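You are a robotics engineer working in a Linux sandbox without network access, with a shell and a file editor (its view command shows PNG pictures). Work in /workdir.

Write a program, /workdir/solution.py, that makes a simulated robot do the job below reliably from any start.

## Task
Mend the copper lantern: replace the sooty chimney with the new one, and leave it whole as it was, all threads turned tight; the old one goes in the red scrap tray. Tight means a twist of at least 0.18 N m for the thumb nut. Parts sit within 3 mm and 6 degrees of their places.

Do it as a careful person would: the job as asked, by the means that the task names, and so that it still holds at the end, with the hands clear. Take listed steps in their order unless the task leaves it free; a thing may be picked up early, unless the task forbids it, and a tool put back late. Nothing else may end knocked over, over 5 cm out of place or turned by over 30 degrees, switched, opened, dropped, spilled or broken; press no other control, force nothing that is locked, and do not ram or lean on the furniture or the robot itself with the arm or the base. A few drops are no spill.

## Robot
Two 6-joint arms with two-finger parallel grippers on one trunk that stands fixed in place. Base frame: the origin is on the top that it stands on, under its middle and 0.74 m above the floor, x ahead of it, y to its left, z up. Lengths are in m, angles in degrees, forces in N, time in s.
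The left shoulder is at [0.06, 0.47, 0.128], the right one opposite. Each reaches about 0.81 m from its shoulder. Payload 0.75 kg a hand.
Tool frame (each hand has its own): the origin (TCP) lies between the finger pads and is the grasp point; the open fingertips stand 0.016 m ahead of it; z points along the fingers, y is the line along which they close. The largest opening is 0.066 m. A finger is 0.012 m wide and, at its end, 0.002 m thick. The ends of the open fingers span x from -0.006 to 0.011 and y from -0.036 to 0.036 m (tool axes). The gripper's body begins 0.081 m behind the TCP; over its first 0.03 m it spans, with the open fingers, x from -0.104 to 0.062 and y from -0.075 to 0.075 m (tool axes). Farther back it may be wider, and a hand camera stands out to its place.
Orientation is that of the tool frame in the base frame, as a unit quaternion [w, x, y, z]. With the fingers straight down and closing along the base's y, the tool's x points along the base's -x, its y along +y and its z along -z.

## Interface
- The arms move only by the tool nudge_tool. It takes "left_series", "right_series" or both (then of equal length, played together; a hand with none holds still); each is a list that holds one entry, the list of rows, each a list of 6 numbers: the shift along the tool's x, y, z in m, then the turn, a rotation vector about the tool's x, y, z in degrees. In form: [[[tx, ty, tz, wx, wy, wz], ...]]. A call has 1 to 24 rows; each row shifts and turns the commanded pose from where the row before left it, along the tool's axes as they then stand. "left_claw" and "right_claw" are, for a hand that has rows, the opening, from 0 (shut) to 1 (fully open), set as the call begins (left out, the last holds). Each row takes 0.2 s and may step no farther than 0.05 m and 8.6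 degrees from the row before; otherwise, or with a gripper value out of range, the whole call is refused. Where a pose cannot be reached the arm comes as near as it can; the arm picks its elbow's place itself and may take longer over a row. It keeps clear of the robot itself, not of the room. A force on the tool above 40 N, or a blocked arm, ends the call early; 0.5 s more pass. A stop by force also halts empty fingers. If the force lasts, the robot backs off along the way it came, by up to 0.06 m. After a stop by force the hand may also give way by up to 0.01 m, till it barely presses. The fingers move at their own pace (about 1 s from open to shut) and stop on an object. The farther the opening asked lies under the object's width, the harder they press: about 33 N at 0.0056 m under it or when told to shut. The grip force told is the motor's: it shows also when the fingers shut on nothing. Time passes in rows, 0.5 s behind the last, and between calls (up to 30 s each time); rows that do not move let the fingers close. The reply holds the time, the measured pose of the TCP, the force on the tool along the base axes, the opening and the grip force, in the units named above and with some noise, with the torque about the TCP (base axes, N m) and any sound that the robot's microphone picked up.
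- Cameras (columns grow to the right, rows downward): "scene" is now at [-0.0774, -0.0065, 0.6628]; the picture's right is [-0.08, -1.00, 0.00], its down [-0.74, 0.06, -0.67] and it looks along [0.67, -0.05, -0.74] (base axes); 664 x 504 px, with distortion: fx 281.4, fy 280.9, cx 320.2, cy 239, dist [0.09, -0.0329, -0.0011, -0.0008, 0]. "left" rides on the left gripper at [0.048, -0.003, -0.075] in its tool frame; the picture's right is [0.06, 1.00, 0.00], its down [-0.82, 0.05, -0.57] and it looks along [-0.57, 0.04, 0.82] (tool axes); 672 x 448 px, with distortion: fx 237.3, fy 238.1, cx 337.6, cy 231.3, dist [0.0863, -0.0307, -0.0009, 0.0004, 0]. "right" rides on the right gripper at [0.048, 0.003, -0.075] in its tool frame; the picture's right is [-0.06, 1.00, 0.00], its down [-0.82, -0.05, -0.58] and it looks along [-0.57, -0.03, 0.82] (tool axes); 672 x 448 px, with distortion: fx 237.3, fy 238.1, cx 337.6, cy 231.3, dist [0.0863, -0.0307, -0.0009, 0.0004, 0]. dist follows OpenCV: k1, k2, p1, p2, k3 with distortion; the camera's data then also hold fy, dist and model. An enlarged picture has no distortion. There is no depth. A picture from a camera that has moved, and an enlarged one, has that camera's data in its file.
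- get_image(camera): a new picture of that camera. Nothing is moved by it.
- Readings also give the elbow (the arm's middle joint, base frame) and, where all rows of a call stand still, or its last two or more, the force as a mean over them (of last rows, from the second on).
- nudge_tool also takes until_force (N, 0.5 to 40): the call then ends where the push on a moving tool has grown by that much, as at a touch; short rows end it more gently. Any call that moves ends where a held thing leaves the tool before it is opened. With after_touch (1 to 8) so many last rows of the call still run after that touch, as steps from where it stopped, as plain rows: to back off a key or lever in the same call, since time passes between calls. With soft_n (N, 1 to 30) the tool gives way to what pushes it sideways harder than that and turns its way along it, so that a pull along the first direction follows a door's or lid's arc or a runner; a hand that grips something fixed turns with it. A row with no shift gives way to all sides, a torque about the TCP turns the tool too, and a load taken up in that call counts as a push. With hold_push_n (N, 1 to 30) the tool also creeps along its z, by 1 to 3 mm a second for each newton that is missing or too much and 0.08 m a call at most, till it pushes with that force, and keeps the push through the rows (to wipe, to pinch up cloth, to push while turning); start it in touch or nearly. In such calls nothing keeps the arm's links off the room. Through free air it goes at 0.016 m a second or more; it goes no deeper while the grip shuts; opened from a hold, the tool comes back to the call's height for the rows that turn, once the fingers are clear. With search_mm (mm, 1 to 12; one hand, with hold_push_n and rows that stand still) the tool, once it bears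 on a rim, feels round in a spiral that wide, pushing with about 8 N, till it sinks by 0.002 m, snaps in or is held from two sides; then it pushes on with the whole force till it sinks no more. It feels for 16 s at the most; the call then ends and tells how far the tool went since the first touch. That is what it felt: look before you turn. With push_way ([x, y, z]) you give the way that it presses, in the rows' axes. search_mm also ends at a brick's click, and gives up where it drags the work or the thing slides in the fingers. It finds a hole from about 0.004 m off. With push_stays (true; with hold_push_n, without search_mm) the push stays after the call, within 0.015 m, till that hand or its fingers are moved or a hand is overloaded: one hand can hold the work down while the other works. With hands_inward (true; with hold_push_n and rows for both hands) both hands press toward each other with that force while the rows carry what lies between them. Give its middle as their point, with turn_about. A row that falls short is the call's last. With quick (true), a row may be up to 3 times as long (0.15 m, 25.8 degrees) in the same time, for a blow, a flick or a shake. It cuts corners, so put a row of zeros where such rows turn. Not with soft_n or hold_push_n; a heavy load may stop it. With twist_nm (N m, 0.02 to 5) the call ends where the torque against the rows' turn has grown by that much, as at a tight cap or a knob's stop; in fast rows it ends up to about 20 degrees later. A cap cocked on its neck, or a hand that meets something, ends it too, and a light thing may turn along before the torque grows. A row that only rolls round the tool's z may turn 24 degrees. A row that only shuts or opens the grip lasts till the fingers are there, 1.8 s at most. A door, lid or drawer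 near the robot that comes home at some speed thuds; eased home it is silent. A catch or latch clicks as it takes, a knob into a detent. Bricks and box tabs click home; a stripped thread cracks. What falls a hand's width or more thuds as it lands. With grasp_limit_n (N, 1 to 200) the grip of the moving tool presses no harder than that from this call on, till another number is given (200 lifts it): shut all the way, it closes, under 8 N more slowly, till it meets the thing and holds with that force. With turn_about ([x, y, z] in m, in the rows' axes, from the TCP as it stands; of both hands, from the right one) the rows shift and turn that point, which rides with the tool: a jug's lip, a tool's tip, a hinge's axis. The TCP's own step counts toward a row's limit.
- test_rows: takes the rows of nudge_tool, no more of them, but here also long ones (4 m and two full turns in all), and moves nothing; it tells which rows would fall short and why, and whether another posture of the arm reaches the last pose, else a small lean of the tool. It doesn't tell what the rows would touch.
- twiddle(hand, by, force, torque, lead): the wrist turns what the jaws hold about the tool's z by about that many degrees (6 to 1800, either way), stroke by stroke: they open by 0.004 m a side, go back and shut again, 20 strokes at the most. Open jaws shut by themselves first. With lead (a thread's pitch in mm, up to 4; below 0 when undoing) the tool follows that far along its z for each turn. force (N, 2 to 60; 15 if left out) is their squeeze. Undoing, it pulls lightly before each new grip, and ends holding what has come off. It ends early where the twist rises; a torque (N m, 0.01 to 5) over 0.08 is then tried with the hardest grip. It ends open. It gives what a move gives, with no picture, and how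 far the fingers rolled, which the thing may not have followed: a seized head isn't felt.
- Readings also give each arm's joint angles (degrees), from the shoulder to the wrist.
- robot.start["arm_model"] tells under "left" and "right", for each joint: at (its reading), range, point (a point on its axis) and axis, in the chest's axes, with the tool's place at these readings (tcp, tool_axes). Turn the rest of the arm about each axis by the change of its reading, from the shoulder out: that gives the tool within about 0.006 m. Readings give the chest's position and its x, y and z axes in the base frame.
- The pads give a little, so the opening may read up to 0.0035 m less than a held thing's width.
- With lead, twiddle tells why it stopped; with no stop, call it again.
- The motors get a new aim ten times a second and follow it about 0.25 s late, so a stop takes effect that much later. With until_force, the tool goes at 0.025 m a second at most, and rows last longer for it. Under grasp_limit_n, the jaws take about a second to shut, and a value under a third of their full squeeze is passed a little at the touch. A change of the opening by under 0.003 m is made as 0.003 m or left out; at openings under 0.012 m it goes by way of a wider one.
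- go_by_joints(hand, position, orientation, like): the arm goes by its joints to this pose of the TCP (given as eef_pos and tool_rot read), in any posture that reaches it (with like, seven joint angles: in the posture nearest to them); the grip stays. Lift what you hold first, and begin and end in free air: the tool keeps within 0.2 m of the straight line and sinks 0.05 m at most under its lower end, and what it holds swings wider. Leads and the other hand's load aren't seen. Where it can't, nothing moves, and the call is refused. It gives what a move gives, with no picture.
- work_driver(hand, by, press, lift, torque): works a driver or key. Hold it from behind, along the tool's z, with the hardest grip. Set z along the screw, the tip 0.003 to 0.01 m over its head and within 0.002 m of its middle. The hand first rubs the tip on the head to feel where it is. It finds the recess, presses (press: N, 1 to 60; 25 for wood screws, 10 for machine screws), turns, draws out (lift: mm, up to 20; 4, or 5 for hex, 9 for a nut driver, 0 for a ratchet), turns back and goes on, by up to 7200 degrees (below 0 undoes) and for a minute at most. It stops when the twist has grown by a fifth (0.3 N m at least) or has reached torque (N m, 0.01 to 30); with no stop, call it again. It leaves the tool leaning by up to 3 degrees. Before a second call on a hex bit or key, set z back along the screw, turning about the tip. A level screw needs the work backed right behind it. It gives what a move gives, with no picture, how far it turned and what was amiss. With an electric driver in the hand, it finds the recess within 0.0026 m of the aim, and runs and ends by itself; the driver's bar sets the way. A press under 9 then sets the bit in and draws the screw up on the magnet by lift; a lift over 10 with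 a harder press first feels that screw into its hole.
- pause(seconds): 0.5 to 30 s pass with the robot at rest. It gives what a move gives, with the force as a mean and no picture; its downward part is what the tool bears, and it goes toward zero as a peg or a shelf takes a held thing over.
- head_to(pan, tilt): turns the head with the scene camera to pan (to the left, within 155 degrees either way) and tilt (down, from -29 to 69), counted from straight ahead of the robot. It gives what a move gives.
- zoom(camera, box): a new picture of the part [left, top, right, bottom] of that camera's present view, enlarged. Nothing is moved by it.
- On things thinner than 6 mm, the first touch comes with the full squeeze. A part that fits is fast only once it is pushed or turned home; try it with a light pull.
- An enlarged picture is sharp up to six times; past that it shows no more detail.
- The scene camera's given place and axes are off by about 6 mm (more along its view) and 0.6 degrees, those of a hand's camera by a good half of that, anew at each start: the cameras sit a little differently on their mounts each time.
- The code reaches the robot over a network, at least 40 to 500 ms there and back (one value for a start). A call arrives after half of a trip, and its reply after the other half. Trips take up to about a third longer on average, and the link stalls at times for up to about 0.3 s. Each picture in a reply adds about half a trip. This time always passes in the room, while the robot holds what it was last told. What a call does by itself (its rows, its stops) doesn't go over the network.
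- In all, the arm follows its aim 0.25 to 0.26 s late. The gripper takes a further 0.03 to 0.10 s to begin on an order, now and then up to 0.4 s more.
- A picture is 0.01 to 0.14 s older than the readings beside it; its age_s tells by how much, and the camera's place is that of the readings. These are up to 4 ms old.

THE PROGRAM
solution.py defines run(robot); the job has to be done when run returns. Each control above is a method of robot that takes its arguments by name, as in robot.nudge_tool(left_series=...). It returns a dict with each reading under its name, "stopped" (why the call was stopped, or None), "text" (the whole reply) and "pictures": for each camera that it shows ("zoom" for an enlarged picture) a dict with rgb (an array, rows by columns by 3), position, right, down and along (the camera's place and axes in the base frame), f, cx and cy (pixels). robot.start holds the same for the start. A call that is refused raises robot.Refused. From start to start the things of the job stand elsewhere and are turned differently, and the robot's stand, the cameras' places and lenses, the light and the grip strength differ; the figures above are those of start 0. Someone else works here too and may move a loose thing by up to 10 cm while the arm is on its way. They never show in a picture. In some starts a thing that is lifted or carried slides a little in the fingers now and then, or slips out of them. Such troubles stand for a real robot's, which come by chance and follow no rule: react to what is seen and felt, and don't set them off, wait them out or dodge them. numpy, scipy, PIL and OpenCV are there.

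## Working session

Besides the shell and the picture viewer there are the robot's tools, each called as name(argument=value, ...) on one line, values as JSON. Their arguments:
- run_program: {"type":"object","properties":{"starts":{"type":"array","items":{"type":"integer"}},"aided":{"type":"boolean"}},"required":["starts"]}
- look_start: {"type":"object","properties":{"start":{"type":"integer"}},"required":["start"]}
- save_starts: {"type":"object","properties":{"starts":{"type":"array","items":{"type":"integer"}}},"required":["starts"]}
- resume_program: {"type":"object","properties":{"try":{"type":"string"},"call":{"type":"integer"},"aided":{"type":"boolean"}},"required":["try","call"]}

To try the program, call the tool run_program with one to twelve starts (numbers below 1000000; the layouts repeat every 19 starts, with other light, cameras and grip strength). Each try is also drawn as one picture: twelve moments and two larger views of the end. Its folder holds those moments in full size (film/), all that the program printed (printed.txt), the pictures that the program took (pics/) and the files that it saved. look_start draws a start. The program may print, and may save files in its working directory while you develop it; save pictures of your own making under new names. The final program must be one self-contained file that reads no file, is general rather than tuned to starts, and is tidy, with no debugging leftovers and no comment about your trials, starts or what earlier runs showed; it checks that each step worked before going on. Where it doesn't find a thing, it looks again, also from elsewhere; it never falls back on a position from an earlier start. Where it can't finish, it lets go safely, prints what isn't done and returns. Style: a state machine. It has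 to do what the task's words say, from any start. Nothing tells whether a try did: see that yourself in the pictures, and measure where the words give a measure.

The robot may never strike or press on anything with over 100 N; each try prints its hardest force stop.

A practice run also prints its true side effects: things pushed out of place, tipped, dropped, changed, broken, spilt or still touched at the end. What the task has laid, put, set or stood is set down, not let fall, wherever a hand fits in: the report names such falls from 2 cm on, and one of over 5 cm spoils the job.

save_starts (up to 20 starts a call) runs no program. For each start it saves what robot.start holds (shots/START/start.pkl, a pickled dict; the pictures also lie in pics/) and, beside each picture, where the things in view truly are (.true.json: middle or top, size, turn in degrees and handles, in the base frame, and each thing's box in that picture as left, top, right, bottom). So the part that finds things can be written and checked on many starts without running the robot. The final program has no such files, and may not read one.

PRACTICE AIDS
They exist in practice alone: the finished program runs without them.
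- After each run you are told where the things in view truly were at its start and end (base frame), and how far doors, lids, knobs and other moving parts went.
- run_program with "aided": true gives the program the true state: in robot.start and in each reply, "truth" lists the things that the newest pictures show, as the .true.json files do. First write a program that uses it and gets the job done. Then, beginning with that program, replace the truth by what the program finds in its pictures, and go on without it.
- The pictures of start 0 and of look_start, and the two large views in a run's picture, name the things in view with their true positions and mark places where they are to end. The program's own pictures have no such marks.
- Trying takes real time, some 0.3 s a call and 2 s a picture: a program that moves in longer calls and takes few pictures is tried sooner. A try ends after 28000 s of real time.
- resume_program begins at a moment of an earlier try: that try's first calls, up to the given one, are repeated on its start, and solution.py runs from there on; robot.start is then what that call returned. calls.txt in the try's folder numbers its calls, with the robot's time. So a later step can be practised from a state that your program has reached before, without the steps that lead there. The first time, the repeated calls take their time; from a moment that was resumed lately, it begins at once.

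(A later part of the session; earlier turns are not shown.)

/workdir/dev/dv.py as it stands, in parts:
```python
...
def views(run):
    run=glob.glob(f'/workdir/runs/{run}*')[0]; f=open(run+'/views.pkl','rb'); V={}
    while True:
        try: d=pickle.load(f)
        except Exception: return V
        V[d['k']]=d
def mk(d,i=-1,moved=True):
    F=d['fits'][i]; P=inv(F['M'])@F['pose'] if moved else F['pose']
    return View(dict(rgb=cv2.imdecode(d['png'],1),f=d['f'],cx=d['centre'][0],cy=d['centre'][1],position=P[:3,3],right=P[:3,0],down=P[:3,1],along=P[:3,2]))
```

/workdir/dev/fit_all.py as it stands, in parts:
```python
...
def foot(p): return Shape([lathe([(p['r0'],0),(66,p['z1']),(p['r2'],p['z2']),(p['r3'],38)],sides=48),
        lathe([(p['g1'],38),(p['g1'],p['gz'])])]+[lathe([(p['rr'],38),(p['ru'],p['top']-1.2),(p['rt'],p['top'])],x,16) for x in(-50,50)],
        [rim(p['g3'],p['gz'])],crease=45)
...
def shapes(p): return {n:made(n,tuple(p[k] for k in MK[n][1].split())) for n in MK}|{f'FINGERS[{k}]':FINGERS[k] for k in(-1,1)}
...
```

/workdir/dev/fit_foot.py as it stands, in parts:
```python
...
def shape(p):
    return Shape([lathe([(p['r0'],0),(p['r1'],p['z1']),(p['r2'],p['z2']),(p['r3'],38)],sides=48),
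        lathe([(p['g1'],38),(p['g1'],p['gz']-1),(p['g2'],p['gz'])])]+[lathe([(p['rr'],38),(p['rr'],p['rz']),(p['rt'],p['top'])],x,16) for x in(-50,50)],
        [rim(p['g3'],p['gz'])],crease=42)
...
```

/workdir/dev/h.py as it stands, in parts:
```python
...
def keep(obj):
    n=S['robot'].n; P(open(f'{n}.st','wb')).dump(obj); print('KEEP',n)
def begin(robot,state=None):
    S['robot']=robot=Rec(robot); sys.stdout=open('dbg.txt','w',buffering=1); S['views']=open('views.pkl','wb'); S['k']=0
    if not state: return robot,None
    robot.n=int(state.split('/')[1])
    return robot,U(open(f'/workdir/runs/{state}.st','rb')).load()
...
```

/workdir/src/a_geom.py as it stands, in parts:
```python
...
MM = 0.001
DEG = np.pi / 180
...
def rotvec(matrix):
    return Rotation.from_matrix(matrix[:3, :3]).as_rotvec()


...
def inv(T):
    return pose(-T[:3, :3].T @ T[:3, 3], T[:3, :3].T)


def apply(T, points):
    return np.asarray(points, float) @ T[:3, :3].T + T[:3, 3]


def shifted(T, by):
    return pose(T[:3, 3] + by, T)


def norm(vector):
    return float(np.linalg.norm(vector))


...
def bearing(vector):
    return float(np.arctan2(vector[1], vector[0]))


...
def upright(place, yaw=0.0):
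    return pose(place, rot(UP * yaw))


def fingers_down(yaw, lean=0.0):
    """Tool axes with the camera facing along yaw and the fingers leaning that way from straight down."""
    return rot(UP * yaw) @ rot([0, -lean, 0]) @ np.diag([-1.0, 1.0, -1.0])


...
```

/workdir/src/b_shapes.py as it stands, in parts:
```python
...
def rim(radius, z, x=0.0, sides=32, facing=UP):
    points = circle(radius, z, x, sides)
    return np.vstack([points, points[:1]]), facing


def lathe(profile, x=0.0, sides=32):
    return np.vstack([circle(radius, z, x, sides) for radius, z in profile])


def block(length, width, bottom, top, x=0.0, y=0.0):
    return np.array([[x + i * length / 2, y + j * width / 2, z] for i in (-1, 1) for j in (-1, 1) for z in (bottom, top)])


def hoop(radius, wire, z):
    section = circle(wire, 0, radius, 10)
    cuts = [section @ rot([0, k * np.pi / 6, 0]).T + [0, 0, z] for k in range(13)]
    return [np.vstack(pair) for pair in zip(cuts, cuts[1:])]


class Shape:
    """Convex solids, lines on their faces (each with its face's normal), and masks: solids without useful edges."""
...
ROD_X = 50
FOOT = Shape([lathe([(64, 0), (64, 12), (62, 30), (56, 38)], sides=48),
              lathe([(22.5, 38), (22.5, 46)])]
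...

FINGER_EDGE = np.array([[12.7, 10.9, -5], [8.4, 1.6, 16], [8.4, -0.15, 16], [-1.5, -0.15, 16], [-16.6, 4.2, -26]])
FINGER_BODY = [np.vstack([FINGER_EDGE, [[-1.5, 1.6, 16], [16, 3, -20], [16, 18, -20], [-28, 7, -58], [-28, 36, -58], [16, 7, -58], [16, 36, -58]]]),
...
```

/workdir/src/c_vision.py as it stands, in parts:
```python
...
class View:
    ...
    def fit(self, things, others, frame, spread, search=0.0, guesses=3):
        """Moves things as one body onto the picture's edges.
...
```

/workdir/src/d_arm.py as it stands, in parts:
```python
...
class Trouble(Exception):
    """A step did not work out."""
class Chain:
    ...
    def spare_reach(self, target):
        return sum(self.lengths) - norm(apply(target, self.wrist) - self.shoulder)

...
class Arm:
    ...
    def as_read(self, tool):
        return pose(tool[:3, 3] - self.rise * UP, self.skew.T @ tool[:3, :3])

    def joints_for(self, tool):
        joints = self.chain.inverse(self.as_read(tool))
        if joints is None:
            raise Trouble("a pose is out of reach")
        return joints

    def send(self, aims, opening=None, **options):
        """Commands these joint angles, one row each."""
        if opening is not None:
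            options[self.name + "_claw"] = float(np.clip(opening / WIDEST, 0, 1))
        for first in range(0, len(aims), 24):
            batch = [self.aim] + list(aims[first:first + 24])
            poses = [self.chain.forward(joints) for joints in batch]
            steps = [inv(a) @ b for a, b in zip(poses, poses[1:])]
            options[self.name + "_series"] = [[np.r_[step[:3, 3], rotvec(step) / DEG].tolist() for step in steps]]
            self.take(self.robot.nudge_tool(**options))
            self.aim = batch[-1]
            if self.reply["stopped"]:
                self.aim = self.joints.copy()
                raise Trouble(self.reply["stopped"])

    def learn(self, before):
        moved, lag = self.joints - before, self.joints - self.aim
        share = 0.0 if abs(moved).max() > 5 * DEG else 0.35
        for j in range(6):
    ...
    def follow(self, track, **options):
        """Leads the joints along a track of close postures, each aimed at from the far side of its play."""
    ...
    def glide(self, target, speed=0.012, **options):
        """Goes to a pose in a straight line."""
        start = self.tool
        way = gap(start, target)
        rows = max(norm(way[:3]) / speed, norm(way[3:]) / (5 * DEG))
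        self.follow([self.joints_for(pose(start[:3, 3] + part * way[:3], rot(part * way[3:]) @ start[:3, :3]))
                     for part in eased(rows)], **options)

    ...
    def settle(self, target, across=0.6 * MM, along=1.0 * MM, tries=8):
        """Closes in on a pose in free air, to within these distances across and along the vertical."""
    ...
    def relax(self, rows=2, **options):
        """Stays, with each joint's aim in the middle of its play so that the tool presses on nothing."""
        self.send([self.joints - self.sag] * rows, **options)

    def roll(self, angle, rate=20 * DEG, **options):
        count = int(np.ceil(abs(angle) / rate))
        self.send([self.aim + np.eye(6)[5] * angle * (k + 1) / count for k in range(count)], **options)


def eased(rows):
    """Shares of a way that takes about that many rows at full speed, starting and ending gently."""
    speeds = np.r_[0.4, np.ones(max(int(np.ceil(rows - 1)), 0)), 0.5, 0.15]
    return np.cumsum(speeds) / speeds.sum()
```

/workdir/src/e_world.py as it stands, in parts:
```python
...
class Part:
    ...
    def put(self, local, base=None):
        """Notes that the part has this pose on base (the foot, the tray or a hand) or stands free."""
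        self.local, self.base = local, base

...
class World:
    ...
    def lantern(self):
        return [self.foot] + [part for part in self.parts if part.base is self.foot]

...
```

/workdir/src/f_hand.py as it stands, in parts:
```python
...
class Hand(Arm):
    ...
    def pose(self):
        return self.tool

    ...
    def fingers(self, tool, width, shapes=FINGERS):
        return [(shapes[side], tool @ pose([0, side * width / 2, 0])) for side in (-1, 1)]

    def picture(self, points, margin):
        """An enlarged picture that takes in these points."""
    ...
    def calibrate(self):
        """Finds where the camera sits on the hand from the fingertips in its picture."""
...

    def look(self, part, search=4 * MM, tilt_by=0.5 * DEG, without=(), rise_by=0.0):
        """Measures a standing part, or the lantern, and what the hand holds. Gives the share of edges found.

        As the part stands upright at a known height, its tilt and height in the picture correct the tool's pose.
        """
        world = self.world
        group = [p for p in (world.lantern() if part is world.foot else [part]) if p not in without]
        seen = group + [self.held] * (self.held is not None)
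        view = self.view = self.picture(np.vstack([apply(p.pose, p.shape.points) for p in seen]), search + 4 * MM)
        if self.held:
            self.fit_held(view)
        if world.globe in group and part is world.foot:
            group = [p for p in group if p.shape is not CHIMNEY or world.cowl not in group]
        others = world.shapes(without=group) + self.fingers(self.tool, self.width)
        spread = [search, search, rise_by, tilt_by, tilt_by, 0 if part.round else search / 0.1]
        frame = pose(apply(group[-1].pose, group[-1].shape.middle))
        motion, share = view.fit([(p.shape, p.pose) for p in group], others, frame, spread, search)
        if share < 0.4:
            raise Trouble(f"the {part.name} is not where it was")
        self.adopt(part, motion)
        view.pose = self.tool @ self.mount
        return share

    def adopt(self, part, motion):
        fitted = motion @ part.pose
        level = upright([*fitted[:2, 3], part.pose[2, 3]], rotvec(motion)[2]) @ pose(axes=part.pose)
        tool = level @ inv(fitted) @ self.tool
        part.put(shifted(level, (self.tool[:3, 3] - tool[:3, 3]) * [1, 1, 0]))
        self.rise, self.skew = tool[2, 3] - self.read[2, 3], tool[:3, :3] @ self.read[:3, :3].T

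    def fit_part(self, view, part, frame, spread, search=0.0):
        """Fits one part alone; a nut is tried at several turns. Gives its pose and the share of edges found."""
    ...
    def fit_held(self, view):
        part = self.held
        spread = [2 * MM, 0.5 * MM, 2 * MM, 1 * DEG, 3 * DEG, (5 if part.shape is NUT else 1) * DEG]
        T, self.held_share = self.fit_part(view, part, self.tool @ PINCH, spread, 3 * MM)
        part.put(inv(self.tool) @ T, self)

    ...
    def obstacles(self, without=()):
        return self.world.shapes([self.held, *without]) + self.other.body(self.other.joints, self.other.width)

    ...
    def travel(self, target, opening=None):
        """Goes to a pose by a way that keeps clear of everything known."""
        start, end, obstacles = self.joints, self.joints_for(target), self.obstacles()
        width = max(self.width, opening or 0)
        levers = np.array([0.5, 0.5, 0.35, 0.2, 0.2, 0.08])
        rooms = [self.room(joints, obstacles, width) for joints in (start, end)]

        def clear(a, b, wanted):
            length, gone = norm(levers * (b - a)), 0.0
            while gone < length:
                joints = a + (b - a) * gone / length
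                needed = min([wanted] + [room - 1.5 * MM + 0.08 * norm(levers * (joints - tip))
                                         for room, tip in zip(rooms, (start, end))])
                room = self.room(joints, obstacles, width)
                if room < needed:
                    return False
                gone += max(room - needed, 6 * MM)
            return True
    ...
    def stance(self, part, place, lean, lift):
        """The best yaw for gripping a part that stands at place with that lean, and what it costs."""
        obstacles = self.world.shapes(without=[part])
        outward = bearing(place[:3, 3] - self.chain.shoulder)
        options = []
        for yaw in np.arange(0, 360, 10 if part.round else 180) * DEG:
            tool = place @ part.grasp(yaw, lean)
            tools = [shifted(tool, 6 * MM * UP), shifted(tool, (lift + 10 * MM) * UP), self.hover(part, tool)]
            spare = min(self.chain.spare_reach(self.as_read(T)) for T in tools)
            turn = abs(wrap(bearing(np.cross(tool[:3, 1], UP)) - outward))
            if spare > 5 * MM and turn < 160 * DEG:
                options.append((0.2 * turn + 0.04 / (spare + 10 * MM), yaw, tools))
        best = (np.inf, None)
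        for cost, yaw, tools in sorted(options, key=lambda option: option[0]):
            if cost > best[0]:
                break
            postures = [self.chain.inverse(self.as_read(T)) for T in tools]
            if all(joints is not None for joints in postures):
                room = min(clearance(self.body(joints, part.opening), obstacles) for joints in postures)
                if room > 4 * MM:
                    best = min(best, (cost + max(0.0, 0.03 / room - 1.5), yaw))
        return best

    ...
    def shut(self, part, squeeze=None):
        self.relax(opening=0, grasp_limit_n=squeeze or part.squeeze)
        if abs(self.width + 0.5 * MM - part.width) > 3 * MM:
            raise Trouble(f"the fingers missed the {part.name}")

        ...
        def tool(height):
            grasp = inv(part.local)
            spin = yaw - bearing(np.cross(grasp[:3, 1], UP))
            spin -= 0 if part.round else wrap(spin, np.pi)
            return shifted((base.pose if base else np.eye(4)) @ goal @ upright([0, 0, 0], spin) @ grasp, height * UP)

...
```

View /workdir/v/a.png

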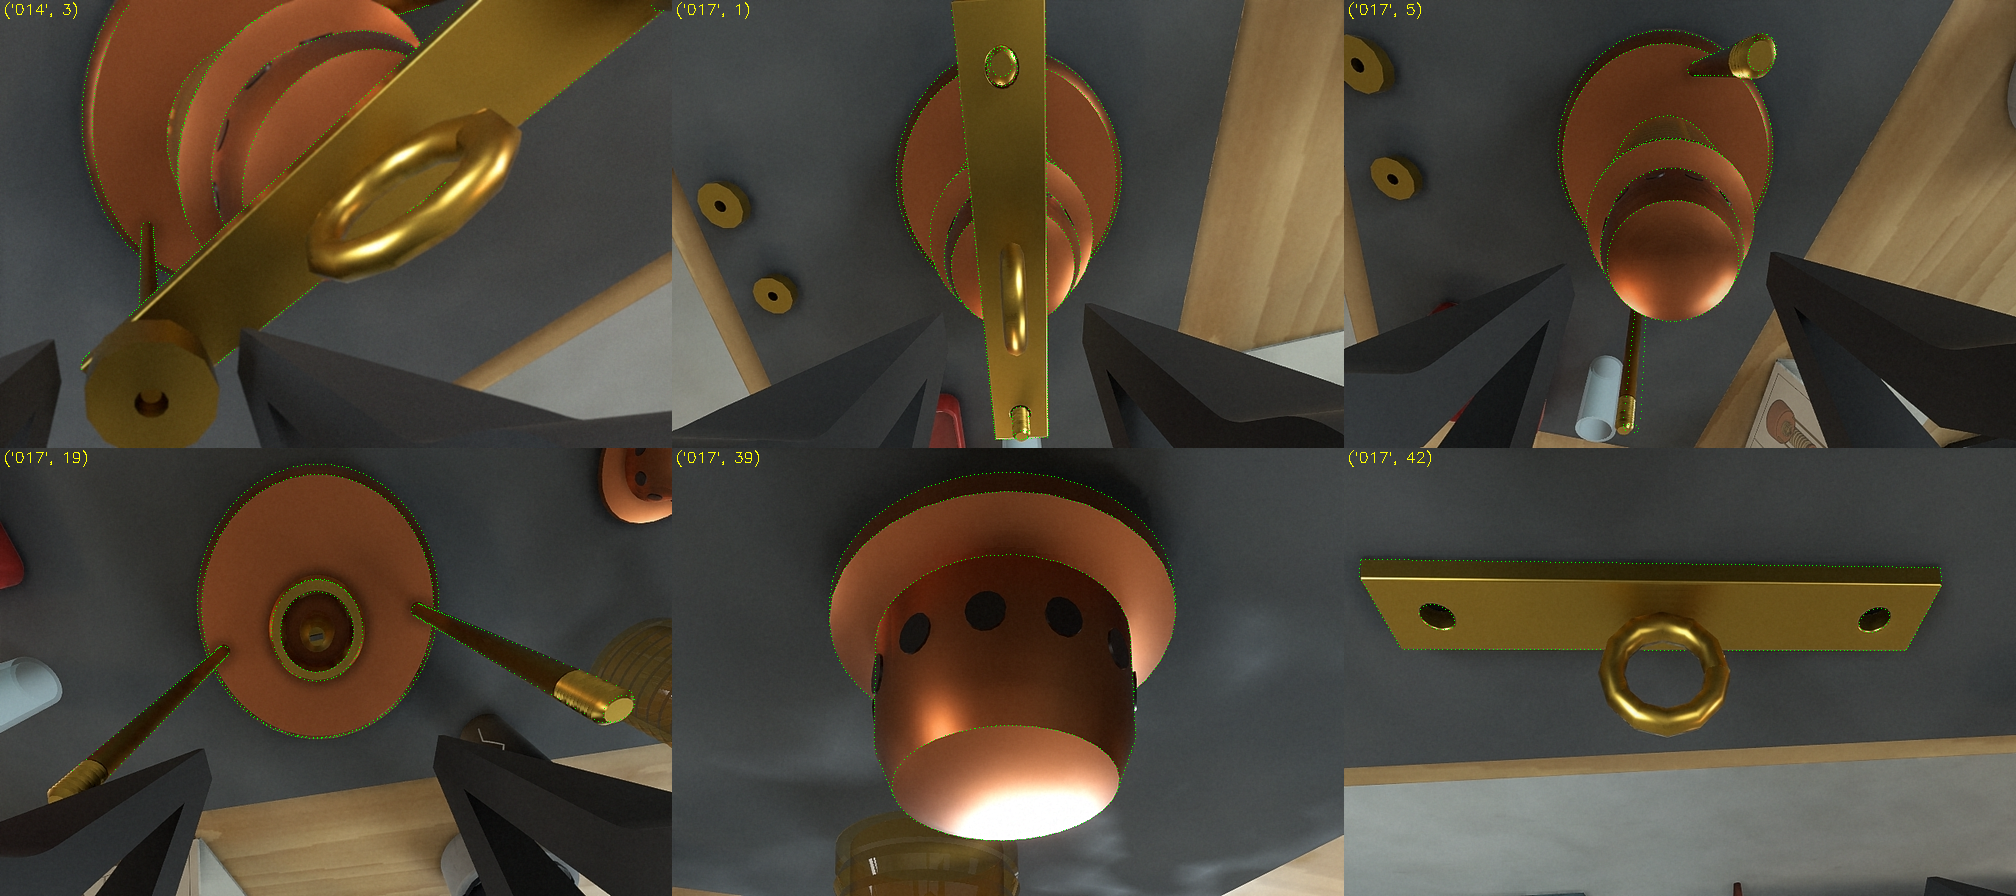

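```bash
cd /workdir && python3 - <<'E'
s=open('src/b_shapes.py').read()
a=s.index("FOOT = Shape"); b=s.index("FINGER_EDGE =")
s=s[:a]+'''FOOT = Shape([lathe([(65, 0), (66, 4), (62.7, 30), (58.1, 38)], sides=48), lathe([(22.2, 38), (22.2, 48)])]
             + [lathe([(2.7, 38), (2.87, 176.8), (2.2, 178)], x, 16) for x in (-ROD_X, ROD_X)],
             [rim(17.7, 48)], [lathe([(7, 38), (7, 48), (3, 58)], sides=8)], crease=45)
CHIMNEY = Shape([lathe([(15.05, 0), (15.15, 72)])], [rim(12.3, 72)])
GLOBE = Shape([lathe([(28.4, 0), (28.4, 90)])], [rim(24, 90)])
COWL = Shape([lathe([(29.5, 6), (29.5, 9), (21.9, 11.9)], sides=40),
              lathe([(21.9, 11.9), (22, 29.3), (19, 37), (3, 40)], sides=40)], [], [lathe([(22.5, 0), (22.5, 6)], sides=16)])
YOKE = Shape([np.vstack([block(124, 19.9, 0.5, 4.5), block(123, 18.9, 0, 5)])],
             [rim(3.6, 5, x, 20) for x in (-ROD_X, ROD_X)], hoop(12.5, 3.3, 20), crease=60)
NUT = Shape([lathe([(6.5, 0), (6.5, 5)], sides=12), lathe([(13, 5), (13, 15)], sides=12)], [rim(3.2, 15, sides=12)])

'''+s[b:]
s+='''MAST = Shape([lathe([(55, 0), (55, 60)], sides=12), lathe([(35, 60), (35, 600)], sides=8)])
'''
open('src/b_shapes.py','w').write(s)
E
cat > t.py <<'E'
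import sys; sys.path[:0]=['/workdir/dev']
from dv import *
ims=[]
for run,ks in (('014',[2,3,5,19,21,22,25,26,27,29,31]),('016',[2,3,5,19,21,22,25,26,28,42,44,45])):
  V=views(run)
  for k in ks:
    F=V[k]['fits'][-1]; v=mk(V[k],moved=False)
    th=[(eval(n),U) for n,U in F['things'] if n!='NUT']; ot=[(eval(n),U) for n,U in F['others']]+[(eval(n),U) for n,U in F['things'] if n=='NUT']
    fg=[U for n,U in F['others'] if 'FING' in n]; tool=(fg[0]+fg[1])/2
    M=np.eye(4)
    for _ in range(2):
        m,sh=v.fit([(s,M@U) for s,U in th],ot,pose(th[-1][1][:3,3]),[.006]*3+[2*DEG]*2+[4*DEG],.012); M=m@M
    Lp=M@th[0][1]; N=min([U for s,U in ot if s is NUT],key=lambda U:norm(U[:3,3]-tool[:3,3])); R=[]
    for a in (0,10,20):
        U=N@upright([0,0,0],a*DEG); m,s2=v.fit([(NUT,U)],[o for o in ot if o[0] is not NUT],U,[.005]*3+[1*DEG]*2+[10*DEG],.012); R.append((s2,m@U))
    s2,N=max(R,key=lambda r:r[0]); Tl=inv(Lp)@tool
    print(run,k,round(sh,2),'tilt',rotvec(M)[:2]/DEG,'dz',((apply(M,tool[:3,3])-tool[:3,3])[2]/MM).round(1),'tool in L',(Tl[:3,3]/MM).round(1),(Tl[:2,2]/DEG).round(1),'nut in L',round(s2,2),((inv(Lp)@N)[:3,3]/MM).round(1),'in tool',((inv(tool)@N)[:3,3]/MM).round(1))
E
python3 t.py
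```

```text
014 2 0.85 tilt [-0.07 -0.48] dz 0.3 tool in L [-53.5   1.1 219.4] [-0.3  1.9] nut in L 0.94 [-50.   -0.3 165.8] in tool [-0.1  4.9 53.5]
014 3 0.89 tilt [ 0.02 -0.43] dz 0.3 tool in L [-50.4   0.1 185.2] [-0.5 -0. ] nut in L 0.9 [-50.2  -0.1 167.3] in tool [ 0.2  0.4 17.9]
014 5 0.89 tilt [-0.09 -0.74] dz 2.7 tool in L [-50.1  -0.2 185.9] [-0.3 -0.2] nut in L 0.89 [-50.1  -0.1 168.2] in tool [ 0.2 -0.1 17.6]
014 19 0.87 tilt [ 0.03 -0.99] dz 2.9 tool in L [-49.6  -0.4 192.5] [-0.4  0.7] nut in L 0.88 [-49.9  -0.  172.5] in tool [-0.  -0.2 20. ]
014 21 0.83 tilt [ 0.73 -1.32] dz 3.6 tool in L [-44.9  -1.  220.1] [-0.8  0.5] nut in L 0.91 [-49.8  -0.2 172.8] in tool [ 3.7  2.1 47.3]
014 22 0.87 tilt [ 0.2  -0.64] dz -1.0 tool in L [-47.7   0.8 209.2] [-0.9  0.1] nut in L 0.94 [-49.8  -0.3 172.9] in tool [ 2.  -0.4 36.4]
014 25 0.84 tilt [-0.31  0.73] dz -1.2 tool in L [ 50.9  -2.2 220.3] [13.   3.2] nut in L 0.86 [ 50.    0.1 167.3] in tool [-9.6 -8.9 51.4]
014 26 0.84 tilt [-0.6   0.15] dz -1.2 tool in L [ 51.2  -2.  220.2] [13.   3.2] nut in L 0.89 [ 49.9   0.2 167.4] in tool [-9.7 -9.  51.2]
014 27 0.81 tilt [-0.89 -0.59] dz 0.2 tool in L [ 50.6  -1.  184.2] [2.7 1.8] nut in L 0.92 [ 50.8  -0.  166.9] in tool [-0.1 -0.7 17.2]
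014 29 0.77 tilt [-0.65  0.78] dz -3.0 tool in L [ 41.4  -6.7 187.7] [4.3 0.2] nut in L 0.93 [ 49.8   0.7 168.9] in tool [10.  -1.1 19.5]
014 31 0.39 tilt [ 4.13 -2.89] dz 2.2 tool in L [ 47.9 -17.2 181.2] [-1.6 -1.2] nut in L 0.52 [ 35.    0.5 156.8] in tool [  4.1 -21.5  24.4]
016 2 0.89 tilt [ 0.6  -0.22] dz 1.1 tool in L [-52.5 -13.  219. ] [-1.4 -2.5] nut in L 0.95 [-50.   -0.3 166.5] in tool [14.3 -5.9 51.7]
016 3 0.91 tilt [ 0.31 -0.09] dz 1.4 tool in L [-50.7  -0.  187.2] [-0.4 -0.4] nut in L 0.93 [-50.1   0.  167.6] in tool [ 0.6  0.4 19.7]
016 5 0.91 tilt [ 0.24 -0.16] dz 1.7 tool in L [-49.3   0.5 190.3] [-0.  0.] nut in L 0.91 [-50.1  -0.  168.3] in tool [-1.  -0.3 22. ]
016 19 0.91 tilt [ 0.31 -0.09] dz 1.7 tool in L [-49.6   0.2 193.5] [-0.2 -0.2] nut in L 0.93 [-49.8   0.2 172.8] in tool [-0.  -0.2 20.7]
016 21 0.9 tilt [ 0.9  -0.48] dz 1.8 tool in L [-45.7   1.  219.2] [-0.8 -0.6] nut in L 0.96 [-49.9  -0.2 173.2] in tool [ 3.5  0.6 46. ]
016 22 0.93 tilt [ 0.37 -0.58] dz 2.2 tool in L [-45.9   0.2 207.8] [-0.4  0.2] nut in L 0.97 [-49.9  -0.3 173.2] in tool [ 3.7  0.9 34.6]
016 25 0.86 tilt [-0.1 -0.4] dz 2.1 tool in L [ 50.6  -2.4 222.1] [-0.   0.3] nut in L 0.94 [ 50.2   0.6 167.1] in tool [ 1.8 -2.  55. ]
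016 26 0.85 tilt [-0.15 -0.26] dz 2.2 tool in L [ 49.7   0.2 188.4] [-0.   0.5] nut in L 0.94 [ 50.1   0.7 167.6] in tool [ 0.5  0.1 20.7]
016 28 0.87 tilt [-0.24 -0.29] dz 2.4 tool in L [ 50.2  -0.7 189.3] [0.4 0.5] nut in L 0.92 [ 50.1   0.1 168.3] in tool [ 0.3 -0.6 21. ]
016 42 0.84 tilt [-0.01 -0.49] dz 2.3 tool in L [ 51.6   0.7 190. ] [-0.2  0.2] nut in L 0.94 [ 50.9   0.9 172.9] in tool [-0.3 -0.6 17.1]
016 44 0.91 tilt [ 0.3  -0.79] dz 2.4 tool in L [ 56.9  -2.8 215.6] [-1.1  0.7] nut in L 0.97 [ 50.3  -0.2 172.6] in tool [ 4.6  4.  43.1]
016 45 0.93 tilt [0.22 0.78] dz 2.4 tool in L [ 54.2   3.7 206.4] [ 0.7 -0.5] nut in L 0.96 [ 50.3  -0.2 172.6] in tool [ 5.4 -1.6 33.8]
```

```bash
cd /workdir && python3 - <<'E'
s=open('src/f_hand.py').read()
a=s.index("    def look("); b=s.index("    def adopt(")
s=s[:a]+'''    def look(self, part, search=4 * MM):
        """Measures a standing part, the lantern if it stands in that, and what the hand holds."""
        world = self.world
        base = world.foot if part.base is world.foot else part
        group = world.lantern() if base is world.foot else [part]
        seen = group + [self.held] * (self.held is not None)
        view = self.picture(np.vstack([apply(p.pose, p.shape.points) for p in seen]), search + 4 * MM)
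        if self.held:
            self.fit_held(view)
        group = [p for p in group if p.shape is not CHIMNEY or world.cowl not in group]
        wide = search > 6 * MM
        self.fit_group(view, group, search, (-3 * DEG, 0, 3 * DEG) if wide and not base.round else (0,))
        share = self.fit_group(view, [p for p in group if p is base or not p.round], 2 * MM, (0,))
        if part is not base:
            T, own = self.fit_part(view, part, part.pose, [2 * MM, 2 * MM, 2 * MM, 0.5 * DEG, 0.5 * DEG, 5 * DEG], 5 * MM)
            part.put(inv(base.pose) @ T, base)
            share = min(share, own)
        if share < 0.5:
            raise Trouble(f"the {part.name} is not where it was")

    def fit_group(self, view, group, search, turns):
        """Fits parts as one body, trying several turns. Gives the share of their edges that were found."""
        others = self.world.shapes(without=group) + self.fingers(self.tool, self.width)
        tilt_by = (0.7 * DEG + search * 1.5) * (1 if group[0] is self.world.foot else 0.3)
        spread = [search, search, 1.5 * MM + search / 6, tilt_by, tilt_by, 1 * DEG + search * 4]
        if group[0].round:
            spread[5] = 5 * DEG if group[0].shape is NUT else 0
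        frame = pose(np.mean([apply(p.pose, p.shape.middle) for p in group], 0))
        fits = []
        for turn in turns:
            guess = frame @ upright([0, 0, 0], turn) @ inv(frame)
            motion, share = view.fit([(p.shape, guess @ p.pose) for p in group], others, frame, spread, search)
            fits.append((motion @ guess, share))
        motion, share = max(fits, key=lambda fit: fit[1])
        if share >= 0.4:
            self.adopt(group[0], motion)
            view.pose = self.tool @ self.mount
        return share

'''+s[b:]
s=s.replace('''    def adopt(self, part, motion):
''','''    def adopt(self, part, motion):
        """As the part stands level at a known height, the rest of its fitted motion is the hand's error."""
''')
s=s.replace('''for joints in (start, end)]

''','''for joints in (start, end)]
        if rooms[1] < 2 * MM:
            raise Trouble("there is no room for the hand")

''')
s=s.replace("return self.world.shapes([self.held, *without]) + self.other","return self.world.shapes([self.held, *without]) + [(MAST, np.eye(4))] + self.other")
s=s.replace("obstacles = self.world.shapes(without=[part])\n","obstacles = self.world.shapes(without=[part]) + [(MAST, np.eye(4))]\n")
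open('src/f_hand.py','w').write(s)
s=open('src/d_arm.py').read()
s=s.replace('''                raise Trouble(self.reply["stopped"])
''','''                raise Trouble(self.reply["stopped"])
            if "out of reach" in self.reply["text"]:
                self.aim = self.joints - self.sag
                raise Trouble("the arm fell short of a pose")
''')
open('src/d_arm.py','w').write(s)
E
cat > solution.py <<'E'
import sys; sys.path[:0]=['/workdir/dev']
from h import *
def rep(R,nut,tag):
    R.look(nut,8*MM); L=nut.local; print('NUT',tag,'inL',(L[:3,3]/MM).round(1),round(bearing(L[:3,0])/DEG%30),'world',(nut.pose[:3,3]/MM).round(1),'intool',(apply(inv(R.tool)@nut.pose,[0,0,.01])/MM).round(1))
def run(robot):
    robot,_=begin(robot); W=World(); R=Hand(robot,'right',W); L=Hand(robot,'left',W); R.other,L.other=L,R
    W.foot.put(upright([.325,0,.01],45*DEG)); W.new.put(upright([.40,.071,.01]))
    R.calibrate()
    L.travel(pose([.25,.40,.36],fingers_down(0)))
    nut=W.nuts[1]; out=bearing(nut.pose[:3,3]-R.chain.shoulder); side=np.array([-np.sin(out),np.cos(out),0])
    def B(a,lean=30): return pose(nut.pose[:3,3]+0.010*UP,fingers_down(out+a*DEG,lean*DEG))@pose([-.003,0,-0.013])
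    def A(b,lean): return pose(nut.pose[:3,3]+0.010*UP,rot(-side*lean)@fingers_down(out+b*DEG))@pose([0,0,-0.0135])
    R.travel(B(0)@pose([0,0,-.03]),nut.opening); R.look(nut,20*MM); rep(R,nut,'hover'); keep((R,W))
    print([round(R.chain.spare_reach(R.as_read(B(a)))/MM) for a in (-60,-45,0,45,60)])
    R.settle(B(0),2*MM,2*MM,2)
    def swing(a,b): R.follow([R.joints_for(B(a+(b-a)*p)) for p in eased(abs(b-a)/7)])
    swing(0,-45)
    for k in range(5):
        R.settle(B(-45),0.8*MM,1*MM,3); R.shut(nut,40 if k==0 else 10)
        swing(-45,45); rep(R,nut,'B held'); R.relax(opening=nut.opening); swing(45,-45); rep(R,nut,'B back')
    swing(-45,0); keep((R,W))
    lean=0
    while R.chain.spare_reach(R.as_read(shifted(A(0,lean),0.005*UP)))<0.008: lean+=DEG
    print('lean',lean/DEG)
    R.glide(A(0,lean)); R.settle(A(0,lean)); rep(R,nut,'A0'); R.settle(A(0,lean)); R.relax(); R.roll(160*DEG)
    for k,f in enumerate((4,4,8,8,15)):
        rep(R,nut,'A back'); R.settle(A(-160,lean),0.8*MM,1*MM,3)
        R.relax(opening=0,grasp_limit_n=f); R.roll(-320*DEG); rep(R,nut,f'A held {f}'); R.relax(opening=nut.opening); R.roll(320*DEG,24*DEG)
    rep(R,nut,'end')
E
```

```text
(no output)
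```

run_program(starts=[4], aided=true)

```text
start 4: the program ran to its end; ended at 191 s after 114 calls; force stops 0; side effects: none; picture: runs/018_start4/film.png
truly, at the start (base frame, m): new chimney middle [0.4, 0.071, 0.046], turned 49.0 degrees; ribbed amber globe middle [0.325, 0.0, 0.093], turned 45.0 degrees; copper cowl middle [0.325, 0.0, 0.152], turned 45.0 degrees; brass yoke middle [0.325, 0.0, 0.189], turned 45.0 degrees; thumb nut middle [0.29, -0.035, 0.184], turned 45.0 degrees; thumb nut middle [0.361, 0.035, 0.184], turned 45.0 degrees; sooty chimney middle [0.325, 0.0, 0.084], turned 45.0 degrees; scrap top [0.552, 0.085, 0.014], turned 45.0 degrees; lantern foot middle [0.325, 0.0, 0.1], turned 45.0 degrees; grey work board middle [0.354, -0.028, 0.005], turned 45.0 degrees; red scrap tray middle [0.552, 0.085, 0.023], turned 45.0 degrees
truly, at the end (base frame, m): new chimney middle [0.4, 0.071, 0.046], turned 50.0 degrees; ribbed amber globe middle [0.326, 0.0, 0.093], turned 45.0 degrees; copper cowl middle [0.326, 0.0, 0.152], turned 45.0 degrees; brass yoke middle [0.326, 0.0, 0.189], turned 45.0 degrees; thumb nut middle [0.29, -0.036, 0.184], turned 45.0 degrees; thumb nut middle [0.361, 0.035, 0.19], turned -94.0 degrees; sooty chimney middle [0.326, -0.001, 0.084], turned 45.0 degrees; scrap top [0.552, 0.085, 0.014], turned 45.0 degrees; lantern foot middle [0.326, -0.001, 0.1], turned 45.0 degrees; grey work board middle [0.354, -0.028, 0.005], turned 45.0 degrees; red scrap tray middle [0.552, 0.085, 0.023], turned 45.0 degrees; lantern leaflet middle [0.292, 0.581, 0.133], turned 113.0 degrees
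```

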